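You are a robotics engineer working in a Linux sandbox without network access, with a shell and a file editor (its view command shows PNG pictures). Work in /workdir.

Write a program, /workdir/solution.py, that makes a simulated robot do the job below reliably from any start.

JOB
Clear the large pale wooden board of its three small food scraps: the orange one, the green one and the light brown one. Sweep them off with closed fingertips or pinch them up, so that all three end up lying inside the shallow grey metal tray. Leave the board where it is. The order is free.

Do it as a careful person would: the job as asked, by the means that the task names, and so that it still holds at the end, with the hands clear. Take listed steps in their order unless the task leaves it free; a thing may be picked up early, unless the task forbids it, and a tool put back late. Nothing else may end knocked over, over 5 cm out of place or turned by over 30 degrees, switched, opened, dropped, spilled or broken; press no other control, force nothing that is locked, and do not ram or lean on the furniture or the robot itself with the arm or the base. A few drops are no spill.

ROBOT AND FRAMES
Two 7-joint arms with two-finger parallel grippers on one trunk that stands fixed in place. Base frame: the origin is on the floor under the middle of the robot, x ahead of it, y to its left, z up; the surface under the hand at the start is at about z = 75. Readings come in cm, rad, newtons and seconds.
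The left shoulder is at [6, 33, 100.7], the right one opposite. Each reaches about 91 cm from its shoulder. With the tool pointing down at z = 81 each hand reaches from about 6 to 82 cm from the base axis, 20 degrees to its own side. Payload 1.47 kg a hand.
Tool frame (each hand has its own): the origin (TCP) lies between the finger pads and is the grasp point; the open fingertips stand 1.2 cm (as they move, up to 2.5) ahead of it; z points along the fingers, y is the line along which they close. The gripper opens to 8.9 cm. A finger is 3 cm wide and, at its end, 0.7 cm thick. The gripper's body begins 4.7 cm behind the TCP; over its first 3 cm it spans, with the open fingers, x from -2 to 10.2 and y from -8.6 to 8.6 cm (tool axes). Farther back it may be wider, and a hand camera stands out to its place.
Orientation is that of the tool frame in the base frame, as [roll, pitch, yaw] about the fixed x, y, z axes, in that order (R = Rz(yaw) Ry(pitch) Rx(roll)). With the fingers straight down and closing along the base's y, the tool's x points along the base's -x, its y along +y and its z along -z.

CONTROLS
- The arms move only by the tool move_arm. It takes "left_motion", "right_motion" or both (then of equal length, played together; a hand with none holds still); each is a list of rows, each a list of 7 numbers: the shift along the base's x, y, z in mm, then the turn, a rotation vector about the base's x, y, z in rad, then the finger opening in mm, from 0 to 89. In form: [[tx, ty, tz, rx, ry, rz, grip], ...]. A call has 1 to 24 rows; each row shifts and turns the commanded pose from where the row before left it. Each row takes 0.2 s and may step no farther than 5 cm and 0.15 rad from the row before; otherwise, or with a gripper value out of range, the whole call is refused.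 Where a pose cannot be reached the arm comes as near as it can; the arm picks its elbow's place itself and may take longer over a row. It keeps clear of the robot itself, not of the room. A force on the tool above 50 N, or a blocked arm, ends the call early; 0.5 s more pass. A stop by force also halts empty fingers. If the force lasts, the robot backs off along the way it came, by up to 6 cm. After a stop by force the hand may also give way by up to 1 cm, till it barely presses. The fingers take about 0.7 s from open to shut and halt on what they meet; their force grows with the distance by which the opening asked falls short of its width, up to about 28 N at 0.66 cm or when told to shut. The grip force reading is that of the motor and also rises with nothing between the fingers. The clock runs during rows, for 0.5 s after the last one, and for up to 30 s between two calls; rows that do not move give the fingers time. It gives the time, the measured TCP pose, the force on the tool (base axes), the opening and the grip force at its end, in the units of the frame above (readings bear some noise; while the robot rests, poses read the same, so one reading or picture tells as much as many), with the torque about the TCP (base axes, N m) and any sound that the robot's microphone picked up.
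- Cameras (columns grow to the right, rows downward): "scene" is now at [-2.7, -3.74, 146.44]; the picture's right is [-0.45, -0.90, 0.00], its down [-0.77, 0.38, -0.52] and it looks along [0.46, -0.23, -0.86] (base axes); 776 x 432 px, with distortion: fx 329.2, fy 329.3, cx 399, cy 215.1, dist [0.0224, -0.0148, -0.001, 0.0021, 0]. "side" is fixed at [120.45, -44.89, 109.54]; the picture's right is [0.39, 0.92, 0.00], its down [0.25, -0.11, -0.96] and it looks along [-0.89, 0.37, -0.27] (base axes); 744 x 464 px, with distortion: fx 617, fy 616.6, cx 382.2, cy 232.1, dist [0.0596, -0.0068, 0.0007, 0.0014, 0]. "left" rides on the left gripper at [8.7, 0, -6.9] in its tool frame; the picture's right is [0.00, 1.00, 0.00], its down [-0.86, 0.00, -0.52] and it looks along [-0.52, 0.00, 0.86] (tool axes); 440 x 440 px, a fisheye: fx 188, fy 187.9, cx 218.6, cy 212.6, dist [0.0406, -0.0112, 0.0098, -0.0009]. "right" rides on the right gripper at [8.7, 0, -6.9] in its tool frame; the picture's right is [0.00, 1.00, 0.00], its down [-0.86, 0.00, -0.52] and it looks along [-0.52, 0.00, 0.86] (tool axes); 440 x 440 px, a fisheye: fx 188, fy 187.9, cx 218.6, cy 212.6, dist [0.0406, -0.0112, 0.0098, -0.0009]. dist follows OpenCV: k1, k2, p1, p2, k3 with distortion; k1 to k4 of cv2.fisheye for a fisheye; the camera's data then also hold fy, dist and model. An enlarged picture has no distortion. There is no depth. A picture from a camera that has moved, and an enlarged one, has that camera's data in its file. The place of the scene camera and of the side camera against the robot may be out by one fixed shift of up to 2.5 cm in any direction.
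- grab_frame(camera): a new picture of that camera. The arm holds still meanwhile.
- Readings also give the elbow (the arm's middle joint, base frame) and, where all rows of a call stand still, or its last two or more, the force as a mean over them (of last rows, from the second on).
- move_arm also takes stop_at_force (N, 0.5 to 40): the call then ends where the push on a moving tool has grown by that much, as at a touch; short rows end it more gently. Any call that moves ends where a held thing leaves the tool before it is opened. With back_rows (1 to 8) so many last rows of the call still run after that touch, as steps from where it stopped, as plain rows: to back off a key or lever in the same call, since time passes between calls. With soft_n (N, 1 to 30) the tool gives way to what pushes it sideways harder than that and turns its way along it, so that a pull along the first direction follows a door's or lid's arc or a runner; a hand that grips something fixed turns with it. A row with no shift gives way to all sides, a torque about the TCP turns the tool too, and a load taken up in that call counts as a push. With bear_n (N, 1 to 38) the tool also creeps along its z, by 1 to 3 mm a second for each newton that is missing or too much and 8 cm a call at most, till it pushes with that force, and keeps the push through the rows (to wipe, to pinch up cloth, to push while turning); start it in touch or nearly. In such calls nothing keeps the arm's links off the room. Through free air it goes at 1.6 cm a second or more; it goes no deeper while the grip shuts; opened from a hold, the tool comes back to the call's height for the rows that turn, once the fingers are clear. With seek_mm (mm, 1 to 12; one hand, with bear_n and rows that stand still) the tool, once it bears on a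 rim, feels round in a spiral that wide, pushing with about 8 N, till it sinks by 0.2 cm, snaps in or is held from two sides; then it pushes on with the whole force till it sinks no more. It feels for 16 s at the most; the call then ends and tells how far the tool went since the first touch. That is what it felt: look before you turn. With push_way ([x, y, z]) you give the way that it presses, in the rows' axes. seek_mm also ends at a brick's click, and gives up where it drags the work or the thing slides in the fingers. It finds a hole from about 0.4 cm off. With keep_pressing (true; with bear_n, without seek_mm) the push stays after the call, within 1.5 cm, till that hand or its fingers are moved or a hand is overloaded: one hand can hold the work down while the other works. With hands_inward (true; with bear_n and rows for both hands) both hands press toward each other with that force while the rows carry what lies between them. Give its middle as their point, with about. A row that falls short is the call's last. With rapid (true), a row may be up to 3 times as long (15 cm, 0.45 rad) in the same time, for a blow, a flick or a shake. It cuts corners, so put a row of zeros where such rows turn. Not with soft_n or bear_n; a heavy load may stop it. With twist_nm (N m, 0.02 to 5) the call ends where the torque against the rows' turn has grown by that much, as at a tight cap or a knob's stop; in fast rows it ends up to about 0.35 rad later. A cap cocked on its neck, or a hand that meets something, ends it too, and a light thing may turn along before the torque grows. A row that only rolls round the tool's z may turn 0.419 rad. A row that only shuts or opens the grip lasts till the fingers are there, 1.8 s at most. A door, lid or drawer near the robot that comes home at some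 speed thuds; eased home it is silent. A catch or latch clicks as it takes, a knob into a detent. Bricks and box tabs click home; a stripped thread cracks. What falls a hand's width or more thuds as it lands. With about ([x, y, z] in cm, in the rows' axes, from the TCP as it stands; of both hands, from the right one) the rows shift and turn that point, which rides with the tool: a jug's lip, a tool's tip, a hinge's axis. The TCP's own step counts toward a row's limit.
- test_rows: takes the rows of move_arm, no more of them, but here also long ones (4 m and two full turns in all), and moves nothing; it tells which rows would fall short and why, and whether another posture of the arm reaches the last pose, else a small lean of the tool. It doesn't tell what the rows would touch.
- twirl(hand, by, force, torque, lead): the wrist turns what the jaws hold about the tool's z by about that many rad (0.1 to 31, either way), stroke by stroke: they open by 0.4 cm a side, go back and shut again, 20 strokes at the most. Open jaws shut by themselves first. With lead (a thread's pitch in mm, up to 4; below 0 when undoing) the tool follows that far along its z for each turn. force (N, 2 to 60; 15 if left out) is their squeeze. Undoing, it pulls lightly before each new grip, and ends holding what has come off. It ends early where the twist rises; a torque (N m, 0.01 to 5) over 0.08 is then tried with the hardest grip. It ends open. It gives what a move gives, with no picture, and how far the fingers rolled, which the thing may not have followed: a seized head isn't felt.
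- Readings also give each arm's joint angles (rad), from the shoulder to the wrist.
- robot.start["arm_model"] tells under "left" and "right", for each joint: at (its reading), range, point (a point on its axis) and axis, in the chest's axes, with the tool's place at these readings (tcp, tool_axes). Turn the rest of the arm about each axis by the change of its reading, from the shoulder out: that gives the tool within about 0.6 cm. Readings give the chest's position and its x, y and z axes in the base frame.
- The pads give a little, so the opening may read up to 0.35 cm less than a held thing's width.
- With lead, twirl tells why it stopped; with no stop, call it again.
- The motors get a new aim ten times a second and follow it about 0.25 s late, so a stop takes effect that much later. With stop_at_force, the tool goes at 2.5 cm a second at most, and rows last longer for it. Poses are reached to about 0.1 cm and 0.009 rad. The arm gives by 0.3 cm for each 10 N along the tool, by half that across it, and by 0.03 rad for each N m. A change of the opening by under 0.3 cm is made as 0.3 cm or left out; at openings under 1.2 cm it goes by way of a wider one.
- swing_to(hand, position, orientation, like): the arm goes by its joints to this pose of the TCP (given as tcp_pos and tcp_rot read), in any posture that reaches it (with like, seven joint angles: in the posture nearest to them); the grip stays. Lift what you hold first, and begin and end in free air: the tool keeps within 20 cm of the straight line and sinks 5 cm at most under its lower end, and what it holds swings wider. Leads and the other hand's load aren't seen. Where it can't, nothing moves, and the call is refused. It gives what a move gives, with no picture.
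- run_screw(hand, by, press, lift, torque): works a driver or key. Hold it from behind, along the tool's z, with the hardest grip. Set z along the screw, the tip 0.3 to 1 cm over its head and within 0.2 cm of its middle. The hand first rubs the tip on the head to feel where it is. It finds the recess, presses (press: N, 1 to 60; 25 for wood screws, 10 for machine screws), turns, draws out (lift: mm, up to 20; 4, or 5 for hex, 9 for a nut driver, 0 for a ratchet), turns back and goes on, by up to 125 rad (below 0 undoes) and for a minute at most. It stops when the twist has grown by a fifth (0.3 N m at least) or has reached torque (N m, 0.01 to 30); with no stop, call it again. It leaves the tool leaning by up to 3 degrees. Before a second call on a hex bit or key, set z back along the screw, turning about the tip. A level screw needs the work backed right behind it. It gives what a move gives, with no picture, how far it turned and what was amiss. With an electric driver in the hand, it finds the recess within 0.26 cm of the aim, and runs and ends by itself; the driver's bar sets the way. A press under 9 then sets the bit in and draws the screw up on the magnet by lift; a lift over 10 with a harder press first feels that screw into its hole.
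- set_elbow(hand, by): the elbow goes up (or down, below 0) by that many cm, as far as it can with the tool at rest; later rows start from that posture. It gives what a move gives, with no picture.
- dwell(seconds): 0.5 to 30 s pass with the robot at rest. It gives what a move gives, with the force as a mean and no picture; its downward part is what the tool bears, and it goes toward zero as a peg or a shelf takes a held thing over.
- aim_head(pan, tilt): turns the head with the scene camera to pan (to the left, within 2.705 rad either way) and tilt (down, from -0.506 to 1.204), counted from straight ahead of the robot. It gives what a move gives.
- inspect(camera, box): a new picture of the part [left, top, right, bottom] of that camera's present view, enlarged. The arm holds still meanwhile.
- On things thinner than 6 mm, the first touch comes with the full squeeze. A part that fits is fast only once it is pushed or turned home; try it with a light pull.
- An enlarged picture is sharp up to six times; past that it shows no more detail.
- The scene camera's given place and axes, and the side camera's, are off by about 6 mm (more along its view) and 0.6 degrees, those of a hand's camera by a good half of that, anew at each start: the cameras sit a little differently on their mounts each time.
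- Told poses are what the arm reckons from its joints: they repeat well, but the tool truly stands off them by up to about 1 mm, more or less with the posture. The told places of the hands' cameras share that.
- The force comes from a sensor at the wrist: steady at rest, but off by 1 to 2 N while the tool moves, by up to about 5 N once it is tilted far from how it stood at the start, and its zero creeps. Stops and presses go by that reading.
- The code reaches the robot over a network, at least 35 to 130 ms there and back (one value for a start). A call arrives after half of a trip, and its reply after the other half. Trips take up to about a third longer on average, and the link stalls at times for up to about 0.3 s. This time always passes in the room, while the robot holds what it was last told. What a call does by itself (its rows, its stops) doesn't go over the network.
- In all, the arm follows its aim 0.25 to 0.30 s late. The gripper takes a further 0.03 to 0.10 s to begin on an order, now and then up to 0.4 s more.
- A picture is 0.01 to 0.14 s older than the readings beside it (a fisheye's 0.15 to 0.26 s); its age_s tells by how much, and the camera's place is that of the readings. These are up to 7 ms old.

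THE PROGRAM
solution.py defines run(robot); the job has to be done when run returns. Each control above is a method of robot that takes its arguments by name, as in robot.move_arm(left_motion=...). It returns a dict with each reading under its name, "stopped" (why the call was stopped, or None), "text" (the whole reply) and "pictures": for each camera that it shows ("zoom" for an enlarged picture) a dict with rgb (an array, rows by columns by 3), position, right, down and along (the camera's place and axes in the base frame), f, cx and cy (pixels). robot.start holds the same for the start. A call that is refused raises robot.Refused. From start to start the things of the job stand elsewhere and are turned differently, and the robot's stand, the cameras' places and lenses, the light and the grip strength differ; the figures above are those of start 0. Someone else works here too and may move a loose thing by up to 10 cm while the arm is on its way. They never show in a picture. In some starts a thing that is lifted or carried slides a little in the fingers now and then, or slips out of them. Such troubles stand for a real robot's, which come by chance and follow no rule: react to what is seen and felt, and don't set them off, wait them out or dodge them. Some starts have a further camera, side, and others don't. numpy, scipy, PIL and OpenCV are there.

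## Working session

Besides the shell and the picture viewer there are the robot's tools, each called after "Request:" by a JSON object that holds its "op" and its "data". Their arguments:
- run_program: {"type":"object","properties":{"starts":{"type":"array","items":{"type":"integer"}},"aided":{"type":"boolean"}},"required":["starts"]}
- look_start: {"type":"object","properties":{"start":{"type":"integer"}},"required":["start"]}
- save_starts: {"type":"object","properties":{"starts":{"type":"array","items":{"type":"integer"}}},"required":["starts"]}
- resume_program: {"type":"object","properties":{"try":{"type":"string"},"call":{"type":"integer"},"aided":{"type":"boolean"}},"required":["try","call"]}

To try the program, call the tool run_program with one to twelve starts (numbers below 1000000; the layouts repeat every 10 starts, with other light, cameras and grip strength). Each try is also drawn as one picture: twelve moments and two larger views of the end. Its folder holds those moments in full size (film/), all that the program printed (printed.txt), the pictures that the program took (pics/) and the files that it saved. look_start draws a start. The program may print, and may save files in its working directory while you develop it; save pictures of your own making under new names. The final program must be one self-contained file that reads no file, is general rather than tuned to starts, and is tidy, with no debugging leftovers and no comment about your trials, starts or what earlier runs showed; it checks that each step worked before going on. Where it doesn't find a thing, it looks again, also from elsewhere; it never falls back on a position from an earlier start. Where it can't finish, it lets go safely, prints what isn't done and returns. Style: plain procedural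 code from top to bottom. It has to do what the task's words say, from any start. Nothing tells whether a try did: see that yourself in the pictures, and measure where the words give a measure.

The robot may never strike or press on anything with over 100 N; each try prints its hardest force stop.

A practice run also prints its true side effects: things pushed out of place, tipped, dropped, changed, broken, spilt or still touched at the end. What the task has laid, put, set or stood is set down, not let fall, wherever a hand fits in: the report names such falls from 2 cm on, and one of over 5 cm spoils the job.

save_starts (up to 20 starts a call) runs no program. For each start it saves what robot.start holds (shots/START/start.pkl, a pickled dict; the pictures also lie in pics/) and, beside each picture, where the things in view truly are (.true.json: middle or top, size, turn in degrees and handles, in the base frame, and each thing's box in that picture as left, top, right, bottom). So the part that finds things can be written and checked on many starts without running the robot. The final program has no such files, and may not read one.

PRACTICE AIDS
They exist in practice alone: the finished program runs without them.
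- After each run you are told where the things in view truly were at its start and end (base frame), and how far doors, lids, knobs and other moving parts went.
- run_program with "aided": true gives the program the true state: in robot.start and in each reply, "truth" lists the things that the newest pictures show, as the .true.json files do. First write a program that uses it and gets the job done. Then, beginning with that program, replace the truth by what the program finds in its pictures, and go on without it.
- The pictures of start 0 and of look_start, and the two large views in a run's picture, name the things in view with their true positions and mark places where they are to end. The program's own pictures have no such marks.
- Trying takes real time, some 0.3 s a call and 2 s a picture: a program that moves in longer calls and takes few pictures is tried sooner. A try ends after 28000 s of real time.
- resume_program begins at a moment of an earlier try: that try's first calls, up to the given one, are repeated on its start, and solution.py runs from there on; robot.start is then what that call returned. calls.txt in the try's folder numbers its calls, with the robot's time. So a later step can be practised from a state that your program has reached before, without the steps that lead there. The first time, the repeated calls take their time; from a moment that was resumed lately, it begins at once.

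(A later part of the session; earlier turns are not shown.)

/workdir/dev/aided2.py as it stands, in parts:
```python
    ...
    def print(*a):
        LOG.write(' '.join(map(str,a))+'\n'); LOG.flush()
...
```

Create /workdir/solution.py:
```python
"""Clear the three food scraps from the wooden board into the metal tray.

The work goes in rounds: park the hands, survey the table, pinch up one scrap,
carry it low over the table and set it down by touch. A scrap that was moved or
has slipped is simply found again by the next survey.

Lengths are in cm and angles in rad, in the base frame.
"""
import cv2
import numpy as np
from scipy import ndimage
from scipy.spatial.transform import Rotation

COLOURS = ("orange", "green", "light brown")
TABLE_Z = 75.0              # first guess, replaced by a touch on the board
BOARD_SIZE, BOARD_TOP = (36.0, 42.0), 3.0
TRAY_SIZE, TRAY_RIM, TRAY_FLOOR = (23.0, 33.0), 2.0, 0.4
SCRAP_MIDDLE = 0.8          # height of a scrap's middle over what it lies on

SIDE = {"left": 1, "right": -1}
SHOULDER = {"left": np.array([6.0, 33.0]), "right": np.array([6.0, -33.0])}
REACH = 70.5                # level distance from the shoulder, tool pointing down
CAMERA_OUT, CAMERA_UP = 8.7, 6.9
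TWIST_RANGE = (0.65, 5.65)  # wrist turns that keep clear of the joint's ends
PARK = np.array([42.0, 46.0, 108.0])
CARRY_CLEARANCE = 1.3       # fingertips over the board while carrying
ROUNDS, TRIES_PER_PLACE = 18, 6


# ---------------------------------------------------------------- geometry

def direction(angle):
    return np.array([np.cos(angle), np.sin(angle)])


def distance(a, b):
    return np.linalg.norm(np.asarray(a)[..., :2] - np.asarray(b)[..., :2], axis=-1)


def ramp(value, zero, one):
    return np.clip((value - zero) / (one - zero), 0, 1)


def rect_axes(rect):
    return np.array([direction(rect["yaw"]), direction(rect["yaw"] + np.pi / 2)])


def corners(rect):
    signs = np.array([[1, 1], [1, -1], [-1, -1], [-1, 1]])
    return rect["xy"] + (signs * rect["size"] / 2) @ rect_axes(rect)


def depth_inside(rect, xy):
    """How far points lie inside a rectangle; below zero they are outside."""
    local = (np.asarray(xy) - rect["xy"]) @ rect_axes(rect).T
    return (rect["size"] / 2 - np.abs(local)).min(-1)


def depth_in_work_area(board, tray, xy):
    """The same for the area spanned by the board and the tray together."""
    hull = cv2.convexHull(np.vstack([corners(board), corners(tray)]).astype(np.float32))
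    return cv2.pointPolygonTest(hull, (float(xy[0]), float(xy[1])), True)


def free_spot(rect, hands, near, scraps, inset, spacing):
    """The clear spot in a rectangle that the hands reach and that lies closest to near."""
    a, b = [np.arange(-half + inset, half - inset + 0.01, 0.5) for half in rect["size"] / 2]
    spots = rect["xy"] + np.stack(np.meshgrid(a, b), -1).reshape(-1, 2) @ rect_axes(rect)
    for hand in hands:
        spots = spots[distance(spots, SHOULDER[hand]) < REACH]
    for scrap in scraps:
        spots = spots[distance(spots, scrap["xy"]) > spacing]
    return spots[distance(spots, near).argmin()] if len(spots) else None


# ---------------------------------------------------------------- pictures

def project(picture, points):
    """Pixel (column, row) of base-frame points."""
    rays = np.asarray(points, float) - picture["position"]
    x, y, z = rays @ picture["right"], rays @ picture["down"], rays @ picture["along"]
    k = picture.get("dist")
    if picture.get("model") == "fisheye":
        radius = np.hypot(x, y) + 1e-9
        angle = np.arctan2(radius, z)
        scale = angle * np.polyval([k[3], k[2], k[1], k[0], 1], angle ** 2) / radius
        a, b = x * scale, y * scale
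    else:
        a, b = x / np.maximum(z, 1e-3), y / np.maximum(z, 1e-3)
        if k is not None:
            r2 = np.minimum(a * a + b * b, 3.0)
            scale = np.polyval([k[4], k[1], k[0], 1], r2)
            a, b = (a * scale + 2 * k[2] * a * b + k[3] * (r2 + 2 * a * a),
                    b * scale + 2 * k[3] * a * b + k[2] * (r2 + 2 * b * b))
    return np.stack([picture["f"] * a + picture["cx"],
                     picture.get("fy", picture["f"]) * b + picture["cy"]], -1)


def top_view(picture, centre, half, z, cell):
    """Map a picture onto a level square, with rows along x and columns along y.

    Gives the tone (log brightness, redness, yellowness), the place of the first
    cell, which cells are in view, and the size of a pixel on the square.
    """
    n = int(round(half / cell))
    steps = cell * np.arange(-n, n + 1)
    grid = np.stack(np.meshgrid(centre[0] + steps, centre[1] + steps, [z], indexing="ij"), -1)[:, :, 0]
    uv = project(picture, grid).astype(np.float32)
    rgb = picture["rgb"].astype(np.float32)
    rows, columns = rgb.shape[:2]
    seen = ((uv > 1) & (uv < [columns - 2, rows - 2])).all(-1)
    if picture.get("model") == "fisheye":
        seen &= distance(uv, [picture["cx"], picture["cy"]]) < 0.48 * columns
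    stride = float(np.clip(distance(uv[n, n + 1], uv[n, n]), 0.05, 20))
    if stride > 1.2:
        rgb = cv2.GaussianBlur(rgb, (0, 0), 0.45 * stride)
    flat = cv2.remap(rgb, uv[..., 0], uv[..., 1], cv2.INTER_LINEAR, borderMode=cv2.BORDER_REPLICATE)
    red, green, blue = np.log(flat + 12).transpose(2, 0, 1)
    tone = np.stack([(red + green + blue) / 3, red - green, (red + green) / 2 - blue], -1)
    return tone, grid[0, 0, :2], seen, cell / stride


def sharp_edges(tone, width, weights):
    """Gradients along x and y of edges about width cells wide; soft shadows drop out."""
    band = cv2.GaussianBlur(tone, (0, 0), width) - cv2.GaussianBlur(tone, (0, 0), 4 * width)
    band *= np.float32(weights) * np.float32(width / 8)
    return np.stack([cv2.Sobel(band, cv2.CV_32F, 0, 1), cv2.Sobel(band, cv2.CV_32F, 1, 0)])


def edge_across(edges, angle):
    cos, sin = np.float32(direction(angle))
    return np.linalg.norm(edges[0] * cos + edges[1] * sin, axis=-1)


def like_metal(tone, roughness):
    grey = ramp(np.abs(tone[..., 1]), 0.28, 0.18) * ramp(np.abs(tone[..., 2]), 0.38, 0.26)
    return grey * ramp(roughness, 0.035, 0.015)


def like_pale_wood(tone, roughness):
    pale = ramp(tone[..., 0], 4.3, 4.8) * ramp(tone[..., 1], 0.45, 0.32) * ramp(tone[..., 2], 0.05, 0.16)
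    return pale * ramp(roughness, 0.09, 0.05)


def find_rectangle(picture, centre, half, z, size, material):
    """The best level rectangle of this size with four edges and the right filling, or None."""
    cell = 0.4
    tone, origin, seen, _ = top_view(picture, centre, half, z, cell)
    edges = sharp_edges(tone, 1.0, [1, 1.5, 1.5])
    filling = material(tone, np.linalg.norm(edges, axis=(0, 3))) * seen
    a, b = np.round(np.array(size) / 2 / cell).astype(int)
    middle = (len(seen) // 2, len(seen) // 2)
    best, best_score = None, 0.42
    for degrees in range(0, 180, 2):
        yaw = np.radians(degrees)
        turn = cv2.getRotationMatrix2D(middle, -degrees, 1)
        one, two = edge_across(edges, yaw), edge_across(edges, yaw + np.pi / 2)
        one, two, inner = [cv2.warpAffine(layer.astype(np.float32), turn, seen.shape) for layer in (
            ramp(one - 1.5 * two, 0.0035, 0.035) * seen, ramp(two - 1.5 * one, 0.0035, 0.035) * seen, filling)]
        one = cv2.blur(cv2.dilate(one, np.ones((3, 1))), (2 * b - 7, 1))
        two = cv2.blur(cv2.dilate(two, np.ones((1, 3))), (1, 2 * a - 7))
        sides = [np.roll(one, a, 0), np.roll(one, -a, 0), np.roll(two, b, 1), np.roll(two, -b, 1)]
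        score = np.maximum(sides, 0.02).prod(0) ** 0.35 * cv2.blur(inner, (2 * b - 13, 2 * a - 13)) ** 2
        score = cv2.GaussianBlur(score, (0, 0), 1)
        row, column = np.unravel_index(score.argmax(), score.shape)
        if score[row, column] > best_score:
            best_score = score[row, column]
            at = (cv2.invertAffineTransform(turn) @ [column, row, 1])[::-1]
            best = {"xy": origin + cell * at, "yaw": yaw, "size": np.array(size)}
    return best


def enclosure(edges, cell):
    """For each cell, how well edges surround it on all sides at a scrap's radius."""
    reach = int(2.2 / cell)
    sides = []
    for angle in np.arange(8) * np.pi / 8:
        strength = edge_across(edges, angle)
        for way in (direction(angle)[::-1] / cell, -direction(angle)[::-1] / cell):
            ray = np.zeros((2 * reach + 1, 2 * reach + 1), np.uint8)
            cv2.line(ray, np.round(reach + 0.8 * way).astype(int), np.round(reach + 2.1 * way).astype(int), 1)
            sides.append(cv2.dilate(strength, ray, borderType=cv2.BORDER_REPLICATE))
    return cv2.GaussianBlur(np.sort(sides, 0)[1:6].mean(0), (0, 0), 0.2 / cell)


def trace_outline(edges, at, cell, typical):
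    """The smooth closed line round a cell that follows the edges best, and their strength on it."""
    count = 48
    rays = direction(np.arange(count) * 2 * np.pi / count).T
    radii = np.arange(0.55, 2.5, 0.05)
    spots = (at + rays[:, None] * radii[:, None] / cell).astype(np.float32)
    along_x, along_y = [cv2.remap(layer, spots[..., 1], spots[..., 0], cv2.INTER_LINEAR) for layer in edges]
    strength = np.linalg.norm(along_x * rays[:, :1, None] + along_y * rays[:, 1:, None], axis=-1)
    gain = np.sqrt(np.minimum(strength / typical, 2.0)) * radii ** 0.35
    bend = 12 * np.log(radii[:, None] / radii) ** 2
    total, links = np.zeros(len(radii)), []
    for row in np.tile(gain, (3, 1)):
        options = total - bend
        links.append(options.argmax(1))
        total = options.max(1) + row
    path = [total.argmax()]
    for link in links[:0:-1]:
        path.append(link[path[-1]])
    chosen = np.arange(count), path[::-1][count:2 * count]
    return spots[chosen], strength[chosen]


def colour_name(tone):
    _, redness, yellowness = tone
    if yellowness < 0.22:
        return None
    if redness < -0.06:
        return "green"
    return "orange" if redness + yellowness > 1.08 else "light brown"


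def find_scraps(picture, centre, half, z):
    """Small coloured lumps with a closed outline on a level square, the clearest first."""
    cell = 0.05 if half < 8 else 0.1
    tone, origin, seen, pixel = top_view(picture, centre, half, z, cell)
    edges = sharp_edges(tone, max(0.08, 0.7 * pixel) / cell, [0.7, 2, 2.5])
    score = enclosure(edges, cell)
    peaks = (score == ndimage.maximum_filter(score, int(1.6 / cell))) & (score > 0.018)
    peaks &= ndimage.minimum_filter(seen, int(2.4 / cell), mode="constant")
    scraps = []
    for peak in sorted(map(tuple, np.argwhere(peaks)), key=lambda p: -score[p])[:300]:
        at = np.array(peak)
        for _ in range(2):
            outline, strength = trace_outline(edges, at, cell, score[peak])
            moments = cv2.moments(outline)
            at = np.array([moments["m10"], moments["m01"]]) / moments["m00"]
        spokes = outline - at
        inside, around = [tone[tuple(np.clip(np.round(at + part), 0, len(tone) - 1).astype(int).T)] for part in (
            np.vstack([0.3 * spokes, 0.5 * spokes, 0.7 * spokes]),
            spokes * (1 + 0.6 / cell / np.linalg.norm(spokes, axis=1, keepdims=True)))]
        own = np.median(inside, 0)
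        contrast = np.percentile(distance(around[:, 1:], own[1:]), 25)
        mottling = np.percentile(distance(inside[:, 1:], own[1:]), 75)
        widths = np.ptp(cell * outline @ direction(np.arange(36) * np.pi / 36), axis=0)
        scrap = {"xy": origin + cell * at, "z": z, "outline": cell * spokes,
                 "colour": colour_name(own), "eye": np.asarray(picture["position"])}
        if (scrap["colour"] and 1.3 < widths.min() < 3.2 and 2.2 < widths.max() < 4.4
                and np.percentile(strength, 15) > 0.016 and contrast > max(0.05, 0.6 * mottling)
                and all(distance(scrap["xy"], other["xy"]) > 1.4 for other in scraps)):
            scraps.append(scrap)
    return scraps


def seen_at_height(scrap, z):
    """Where a scrap lies if its middle is at this height on the same line of sight."""
    eye = scrap["eye"]
    return eye[:2] + (scrap["xy"] - eye[:2]) * (eye[2] - z) / (eye[2] - scrap["z"])


def settle(scrap, scene):
    """Add what the scrap lies on, that surface's height, and its place at that height."""
    table = scene["table_z"]
    if depth_inside(scene["board"], seen_at_height(scrap, table + BOARD_TOP + SCRAP_MIDDLE)) > -0.3:
        on, surface = "board", table + BOARD_TOP
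    elif depth_inside(scene["tray"], seen_at_height(scrap, table + TRAY_FLOOR + SCRAP_MIDDLE)) > 0.9:
        on, surface = "tray", table + TRAY_FLOOR
    else:
        on, surface = "table", table
    z = surface + SCRAP_MIDDLE
    return dict(scrap, on=on, surface=surface, xy=seen_at_height(scrap, z), z=z)


def add_scraps(scene, sightings):
    """Enter new sightings; on the bare table only a colour that is missing elsewhere counts."""
    known = scene["scraps"]
    for scrap in sorted((settle(s, scene) for s in sightings), key=lambda s: s["on"] == "table"):
        if any(distance(scrap["xy"], other["xy"]) < (3.0 if other["colour"] == scrap["colour"] else 1.4)
               for other in known):
            continue
        if scrap["on"] == "table":
            counted = [other["colour"] for other in known if other["on"] != "table"]
            if (len(counted) >= len(COLOURS) or scrap["colour"] in counted
                    or depth_in_work_area(scene["board"], scene["tray"], scrap["xy"]) < -1.0):
                continue
        known.append(scrap)


# ---------------------------------------------------------------- moving

def bearing(hand, xy):
    return np.arctan2(xy[1] - SHOULDER[hand][1], xy[0] - SHOULDER[hand][0])


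def twist_for(hand, xy, yaw):
    """The wrist's turn, from 0 to a full circle, that gives the downward tool this yaw."""
    return (SIDE[hand] * (yaw - bearing(hand, xy))) % (2 * np.pi)


def yaw_for(hand, xy, twist):
    return bearing(hand, xy) + SIDE[hand] * twist


def pointing_down(yaw):
    """At yaw 0 the fingers close along y and the camera is on the robot's side, facing forward."""
    return Rotation.from_euler("xyz", [np.pi, 0, np.pi + yaw])


def tip_length(opening):
    """How far the fingertips stand ahead of the TCP; they travel on an arc."""
    return np.interp(opening, [0, 1.5, 2.4, 3.5, 4.5, 5.5, 7.0, 8.9], [2.43, 2.54, 2.55, 2.49, 2.38, 2.24, 1.9, 1.24])


def tool_pose(now, hand):
    return np.array(now[hand + "_tcp_pos"], float), now[hand + "_tcp_rot"][2] - np.pi


def play(robot, now, hand, rows, **options):
    """Run rows of [shift in cm, turn, opening in cm]; False if they were stopped."""
    rows = np.array(rows, float) * [10, 10, 10, 1, 1, 1, 10]
    for part in np.array_split(rows, -(-len(rows) // 24)):
        now.update(robot.move_arm(**{hand + "_motion": part.tolist()}, **options))
        if now["stopped"]:
            return False
    return True


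def move(robot, now, hand, goal, yaw, opening, step=4.5):
    """Go straight to a downward pose, easing in and out; False if it was not reached."""
    here, yaw_here = tool_pose(now, hand)
    turn = (yaw_for(hand, goal, twist_for(hand, goal, yaw))
            - yaw_for(hand, here, twist_for(hand, here, yaw_here)))
    turned = Rotation.from_euler("z", turn) * Rotation.from_euler("xyz", now[hand + "_tcp_rot"])
    lean = (pointing_down(yaw) * turned.inv()).as_rotvec()
    shift = np.asarray(goal) - here
    count = max(1, np.linalg.norm(shift) / step, (abs(turn) + np.linalg.norm(lean)) / 0.14)
    shares = np.array([0.5] + [1.0] * (int(np.ceil(count)) - 1) + [0.5, 0.0])
    rows = [[*(shift * share), *((lean + [0, 0, turn]) * share), opening] for share in shares / shares.sum()]
    return play(robot, now, hand, rows) and np.linalg.norm(tool_pose(now, hand)[0] - goal) < 0.6


def rise(robot, now, hand, z, opening, step=2.5):
    here, yaw = tool_pose(now, hand)
    return here[2] >= z or move(robot, now, hand, [*here[:2], z], yaw, opening, step)


def touch_down(robot, now, hand, opening, surface, below=1.2):
    """Sink gently to a surface; gives the fingertips' height at the touch, or None.

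    A stop well above the surface counts only if it happens twice at one height.
    """
    previous = None
    for _ in range(4):
        tips = tool_pose(now, hand)[0][2] - tip_length(now[hand + "_opening"])
        quick = max(0, int((tips - surface - 1.4) / 0.45))
        slow = max(1, int(np.ceil((tips - 0.45 * quick - surface + below) / 0.18)))
        rows = [[0, 0, -drop, 0, 0, 0, opening] for drop in [0.45] * quick + [0.18] * slow]
        if play(robot, now, hand, rows, stop_at_force=2.5):
            return None
        tips = tool_pose(now, hand)[0][2] - tip_length(now[hand + "_opening"])
        if abs(tips - surface) < 0.45 or (previous is not None and previous - tips < 0.2):
            break
        previous = tips
        play(robot, now, hand, [[0, 0, 0.3, 0, 0, 0, opening]])
    return tips


def holding(now, hand):
    return 0.5 < now[hand + "_opening"] < 4.0 and now[hand + "_gripper_force"] > 5


def park(robot, now, hand):
    """Take an empty hand up and out to its side, elbow up, its camera facing the table."""
    place = PARK * [1, SIDE[hand], 1]
    here = tool_pose(now, hand)[0]
    twist = TWIST_RANGE[1]
    yaw = yaw_for(hand, place, twist)
    if np.linalg.norm(here - place) < 1.0 and abs(now[hand + "_joint angles"][6] - (twist - np.pi)) < 0.8:
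        return
    rise(robot, now, hand, TABLE_Z + 12, now[hand + "_opening"])
    if here[2] < TABLE_Z + 22 and move(robot, now, hand, place, yaw, 8.9):
        return
    rise(robot, now, hand, TABLE_Z + 24, 8.9)
    posture = [-SIDE[hand] * bearing(hand, place), -0.35, 0, 2.1, 0, 1.4, twist - np.pi]
    try:
        now.update(robot.swing_to(hand=hand, position=place.tolist(), like=[float(q) for q in posture],
                                  orientation=pointing_down(yaw).as_euler("xyz").tolist()))
    except robot.Refused:
        move(robot, now, hand, place, yaw, 8.9)


def nearest_hand(xy):
    return min(SIDE, key=lambda hand: distance(xy, SHOULDER[hand]))


# ---------------------------------------------------------------- looking

def grab(robot, camera):
    return robot.grab_frame(camera=camera)["pictures"][camera]


def enlarge(robot, camera, view, centre, half, z):
    """An enlarged picture of a level square; view is the camera's present whole picture."""
    square = [[centre[0] + a, centre[1] + b, z] for a in (-half, 0, half) for b in (-half, 0, half)]
    rows, columns = view["rgb"].shape[:2]
    uv = np.clip(project(view, square), 0, [columns - 1, rows - 1])
    if np.ptp(uv, axis=0).min() < 12:
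        return view
    return robot.inspect(camera=camera, box=[int(v) for v in (*uv.min(0), *uv.max(0))])["pictures"]["zoom"]


def look_ahead(robot, hand, xy, half, z):
    """The scraps that a hand's camera sees round a place from where the hand is."""
    return find_scraps(enlarge(robot, hand, grab(robot, hand), xy, half, z), xy, half, z)


def put_camera_over(robot, now, hand, xy, z, twist=4.7):
    """Bring a hand's camera to height z over a place, or as near as the arm reaches."""
    yaw = yaw_for(hand, xy, twist)
    arm = xy + CAMERA_OUT * direction(yaw) - SHOULDER[hand]
    limit = REACH - 0.4 * max(0, z - CAMERA_UP - 90)
    goal = SHOULDER[hand] + arm * min(1, limit / np.linalg.norm(arm))
    return move(robot, now, hand, [*goal, z - CAMERA_UP], yaw, 5.5)


def survey(robot, now, table_z):
    """Find the board, the tray and the scraps with the hands parked; None if that fails."""
    for hand in ("right", "left"):
        park(robot, now, hand)
    for pan, tilt in ((0.0, 0.98), (-0.45, 0.9), (0.45, 0.9), (0.0, 0.7)):
        if distance(now["head pan, tilt"], (pan, tilt)) > 0.03:
            now.update(robot.aim_head(pan=pan, tilt=tilt))
        view = grab(robot, "scene")
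        board = find_rectangle(view, (55, 0), 68, table_z + BOARD_TOP, BOARD_SIZE, like_pale_wood)
        rough_tray = find_rectangle(view, (55, 0), 68, table_z + TRAY_RIM, TRAY_SIZE, like_metal)
        if not (board and rough_tray):
            continue

        # A hand's camera is placed more exactly than the head's, so the tray ties the two together.
        hand = nearest_hand(rough_tray["xy"])
        search = rough_tray["xy"], 28, table_z + TRAY_RIM, TRAY_SIZE, like_metal
        tray = find_rectangle(grab(robot, hand), *search)
        if not tray:
            put_camera_over(robot, now, hand, rough_tray["xy"], table_z + 38, TWIST_RANGE[1])
            tray = find_rectangle(grab(robot, hand), *search)
            park(robot, now, hand)
        if not tray or distance(tray["xy"], rough_tray["xy"]) > 6.0:
            continue
        error = tray["xy"] - rough_tray["xy"]
        scene = {"board": dict(board, xy=board["xy"] + error), "tray": tray, "table_z": table_z, "scraps": []}

        sightings = []
        for rect, z in ((board, table_z + BOARD_TOP + SCRAP_MIDDLE), (rough_tray, table_z + SCRAP_MIDDLE)):
            picture = enlarge(robot, "scene", view, rect["xy"], 27, z)
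            picture = dict(picture, position=picture["position"] + np.append(error, 0))
            sightings += find_scraps(picture, rect["xy"] + error, 29, z)
        add_scraps(scene, sightings)
        return scene
    return None


def search_closely(robot, now, scene):
    """Go over the work area with the hands' cameras till all scraps are accounted for."""
    board, tray, table_z = scene["board"], scene["tray"], scene["table_z"]
    between = (board["xy"] + 1.3 * tray["xy"]) / 2.3
    places = [between, tray["xy"]] + [(corner + rect["xy"]) / 2 for rect in (board, tray) for corner in corners(rect)]
    for hand in SIDE:
        for xy in (xy for xy in places if nearest_hand(xy) == hand):
            put_camera_over(robot, now, hand, xy, table_z + 30)
            add_scraps(scene, look_ahead(robot, hand, xy, 14, table_z + 2.2))
            if len(scene["scraps"]) >= len(COLOURS):
                break
        park(robot, now, hand)
        if len(scene["scraps"]) >= len(COLOURS):
            return


def bare_tray_below(robot, now, hand, floor_z):
    """Whether the hand's camera sees plain metal under the fingers."""
    here, yaw = tool_pose(now, hand)
    tone, _, _, _ = top_view(grab(robot, hand), here[:2] - 1.5 * direction(yaw), 1.5, floor_z, 0.15)
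    roughness = np.linalg.norm(sharp_edges(tone, 1.0, [0.5, 1, 1]), axis=(0, 3))
    return like_metal(tone, roughness).mean() > 0.7


def feel_table_height(robot, now, scene):
    """Touch a bare spot of the board; gives the table's height, or None."""
    board = scene["board"]
    hand = nearest_hand(board["xy"])
    spot = free_spot(board, [hand], board["xy"], scene["scraps"], 7.0, 8.5)
    if spot is None:
        return None
    top = scene["table_z"] + BOARD_TOP
    yaw = yaw_for(hand, spot, 5.0)
    if not move(robot, now, hand, [*spot, top + 7], yaw, 2.5):
        return None
    touched = touch_down(robot, now, hand, 2.5, top, below=3.0)
    rise(robot, now, hand, top + 7, 2.5)
    return None if touched is None else touched - BOARD_TOP


# ---------------------------------------------------------------- pinching and setting down

def plan_pinch(hand, scrap, scene, others):
    """Place, yaw and opening of a narrow pinch whose fingers come down clear of other things."""
    walls = [scene["board"], scene["tray"]] if scrap["on"] == "table" else []
    best, best_cost = None, np.inf
    for yaw in np.arange(36) * np.pi / 36:
        flat, closing = direction(yaw), direction(yaw + np.pi / 2)
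        span = scrap["outline"] @ closing
        middle = scrap["xy"] + closing * (span.max() + span.min()) / 2
        for play_room in (2.8, 1.6):
            opening = np.ptp(span) + play_room
            fingers = np.array([a * flat + b * (opening / 2 + 0.9) * closing
                                for a in (-1.5, 0, 1.5) for b in (-1, -0.5, 0.5, 1)])
            for aside in (0, 0.3, -0.3, 0.6, -0.6, 0.9, -0.9):
                xy = middle + aside * flat
                gaps = [1.0] + [-depth_inside(wall, xy + fingers).max() for wall in walls]
                gaps += [distance(xy + fingers, other["xy"]).min() - 1.6 for other in others]
                cost = np.ptp(span) - 3.0 * min(gaps) + 0.8 * abs(aside) - 0.2 * play_room
                if cost < best_cost:
                    best, best_cost = (xy, yaw, opening), cost
    xy, yaw, opening = best
    twist = TWIST_RANGE[1] - (TWIST_RANGE[1] - twist_for(hand, xy, yaw)) % np.pi
    return xy, yaw_for(hand, xy, twist), opening


def pinch_up(robot, now, hand, rough, scene, tries):
    """Find a scrap from close by, pinch it and lift it; gives its place, or None."""
    table_z = scene["table_z"]
    z = rough["surface"] + SCRAP_MIDDLE
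    put_camera_over(robot, now, hand, rough["xy"], table_z + 18.5 + 2 * (tries % 2), (4.7, 4.0, 5.4)[tries % 3])
    close = sorted(look_ahead(robot, hand, rough["xy"], 6.5, z),
                   key=lambda s: distance(s["xy"], rough["xy"]) + 3 * (s["colour"] != rough["colour"]))
    if not close or distance(close[0]["xy"], rough["xy"]) > 3.5:
        print("The %s scrap is not where it was seen." % rough["colour"])
        return None
    error = close[0]["xy"] - rough["xy"]
    local = dict(scene, **{name: dict(scene[name], xy=scene[name]["xy"] + error) for name in ("board", "tray")})
    scrap = settle(close[0], local)
    if scrap["on"] == "tray":
        return None

    xy, yaw, opening = plan_pinch(hand, scrap, local, close[1:])
    xy = xy + direction(yaw) * (0, 0, 0.4, -0.4, 0.8, -0.8)[tries % 6]
    if not move(robot, now, hand, [*xy, table_z + BOARD_TOP + 7], yaw, opening):
        print("The hand did not get over the %s scrap." % scrap["colour"])
        return None
    if tries == 0 and all(distance(s["xy"], scrap["xy"]) > 1.3
                          for s in look_ahead(robot, hand, scrap["xy"], 4.5, scrap["z"])):
        print("The %s scrap is no longer under the hand." % scrap["colour"])
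        return None

    tips = touch_down(robot, now, hand, opening, scrap["surface"])
    if tips is None or tips > scrap["surface"] + 0.8:
        print("The fingers did not come down beside the %s scrap." % scrap["colour"])
        return None
    # The fingertips reach farther as they close, so the hand first gives way by that much.
    give = tip_length(2.4) - tip_length(opening) + 0.12
    play(robot, now, hand, [[0, 0, give, 0, 0, 0, opening], [0, 0, 0, 0, 0, 0, opening], [0, 0, 0, 0, 0, 0, 0]])
    if holding(now, hand):
        rise(robot, now, hand, table_z + BOARD_TOP + CARRY_CLEARANCE + tip_length(2.4), 0, step=0.8)
    if not holding(now, hand):
        print("The %s scrap is not in the fingers." % scrap["colour"])
        return None
    return dict(scrap, xy=xy)


def carry(robot, now, hand, xy, yaw, table_z):
    """Take the held scrap low over the table; False if it was lost or the hand was held up."""
    z = table_z + BOARD_TOP + CARRY_CLEARANCE + tip_length(2.4)
    return (rise(robot, now, hand, z - 0.2, 0, step=0.8)
            and move(robot, now, hand, [*xy, z], yaw, 0, step=2.5) and holding(now, hand))


def set_down(robot, now, hand, surface):
    """Lower the held scrap till it touches and let go; False if nothing was felt below."""
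    if touch_down(robot, now, hand, 0, surface) is None:
        return False
    opening = max(now[hand + "_opening"], 2.2) + 1.7
    play(robot, now, hand, [[0, 0, 0.05, 0, 0, 0, opening]] + [[0, 0, 0, 0, 0, 0, opening]] * 3)
    rise(robot, now, hand, surface + 7.5, opening)
    return True


def let_go(robot, now, hand, scene):
    """If the hand still holds something, set it down on what lies below."""
    if holding(now, hand):
        over_board = depth_inside(scene["board"], tool_pose(now, hand)[0][:2]) > -2
        set_down(robot, now, hand, scene["table_z"] + over_board * BOARD_TOP)


def plan_route(rough, scene):
    """The hand, its goal and what lies there: the tray, else a spot that both hands reach."""
    board, tray = scene["board"], scene["tray"]
    others = [s for s in scene["scraps"] if s is not rough]
    # Between the middles of the tray and the board, the tray is sure to rest on the table.
    supported = tray["xy"] + 7.0 * (board["xy"] - tray["xy"]) / distance(board["xy"], tray["xy"])
    hands = sorted(SIDE, key=lambda hand: distance(rough["xy"], SHOULDER[hand]))
    for hand in hands:
        spot = free_spot(tray, [hand], supported, others, 5.0, 5.5)
        if spot is not None and distance(rough["xy"], SHOULDER[hand]) < REACH - 1:
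            return hand, spot, "tray"
    return hands[0], free_spot(board, hands, tray["xy"], others, 7.0, 7.0), "board"


def move_one_scrap(robot, now, rough, scene, tries, doubted):
    """Pinch up one scrap and set it down at its goal; False if a step failed."""
    hand, spot, goal = plan_route(rough, scene)
    if spot is None:
        print("There is no free spot in reach for the %s scrap." % rough["colour"])
        return False
    if hand != nearest_hand(scene["board"]["xy"]):
        park(robot, now, nearest_hand(scene["board"]["xy"]))
    scrap = pinch_up(robot, now, hand, rough, scene, tries)
    if scrap is None:
        return False

    table_z = scene["table_z"]
    pinch_yaw = tool_pose(now, hand)[1]
    way = scene["tray"]["xy"] - scene["board"]["xy"]
    yaw = yaw_for(hand, spot, np.clip(twist_for(hand, spot, np.arctan2(way[1], way[0])), *TWIST_RANGE))
    if not carry(robot, now, hand, spot, yaw, table_z):
        print("The %s scrap did not arrive over the %s." % (scrap["colour"], goal))
        let_go(robot, now, hand, scene)
        return False

    surface = table_z + (TRAY_FLOOR if goal == "tray" else BOARD_TOP)
    confirmed = goal == "board" or any(distance(scene["tray"]["xy"], xy) < 1.5 for xy in doubted)
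    if (confirmed or bare_tray_below(robot, now, hand, surface)) and set_down(robot, now, hand, surface):
        print("The %s scrap was set down on the %s." % (scrap["colour"], goal))
        return True
    print("No clear floor under the %s scrap; it goes back." % scrap["colour"])
    doubted.append(scene["tray"]["xy"])
    carry(robot, now, hand, scrap["xy"], pinch_yaw, table_z)
    let_go(robot, now, hand, scene)
    return False


# ---------------------------------------------------------------- the job

def waiting_scraps(scene, failures):
    """The scraps outside the tray with their failed tries, least tried and nearest to the tray first."""
    waiting = [(sum(distance(s["xy"], xy) < 2.5 for xy in failures), s) for s in scene["scraps"] if s["on"] != "tray"]
    waiting = [(int(tries), s) for tries, s in waiting if tries < TRIES_PER_PLACE]
    return sorted(waiting, key=lambda entry: (entry[0] // 2, distance(entry[1]["xy"], scene["tray"]["xy"])))


def run(robot):
    now = dict(robot.start)
    table_z, felt = TABLE_Z, False
    failures, doubted = [], []
    scene = None
    for rounds_left in range(ROUNDS, -1, -1):
        try:
            scene = survey(robot, now, table_z)
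            if scene is None:
                print("Not done: the board and the tray were not both found.")
                return
            if not waiting_scraps(scene, failures) and len(scene["scraps"]) < len(COLOURS):
                search_closely(robot, now, scene)
            waiting = waiting_scraps(scene, failures)
            if not waiting or rounds_left == 0:
                break

            if not felt:
                height = feel_table_height(robot, now, scene)
                if height is not None:
                    felt, table_z = True, height
                    if abs(height - scene["table_z"]) > 0.7:
                        continue
                    scene["table_z"] = table_z

            tries, scrap = waiting[0]
            if not move_one_scrap(robot, now, scrap, scene, tries, doubted):
                failures.append(scrap["xy"])
        except robot.Refused as refusal:
            print("A call was refused:", refusal)
        for hand in SIDE:
            if scene is not None:
                let_go(robot, now, hand, scene)

    scraps = scene["scraps"] if scene else []
    in_tray = [s["colour"] for s in scraps if s["on"] == "tray"]
    if len(in_tray) >= len(COLOURS) and len(in_tray) == len(scraps):
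        print("Done: the three scraps lie in the tray and the board is clear.")
    else:
        print("Not done: in the tray are", in_tray or "no scraps", "and outside it",
              ["%s on the %s" % (s["colour"], s["on"]) for s in scraps if s["on"] != "tray"] or "none was found")
```

```text
Existing file was successfully overwritten at /workdir/solution.py
```

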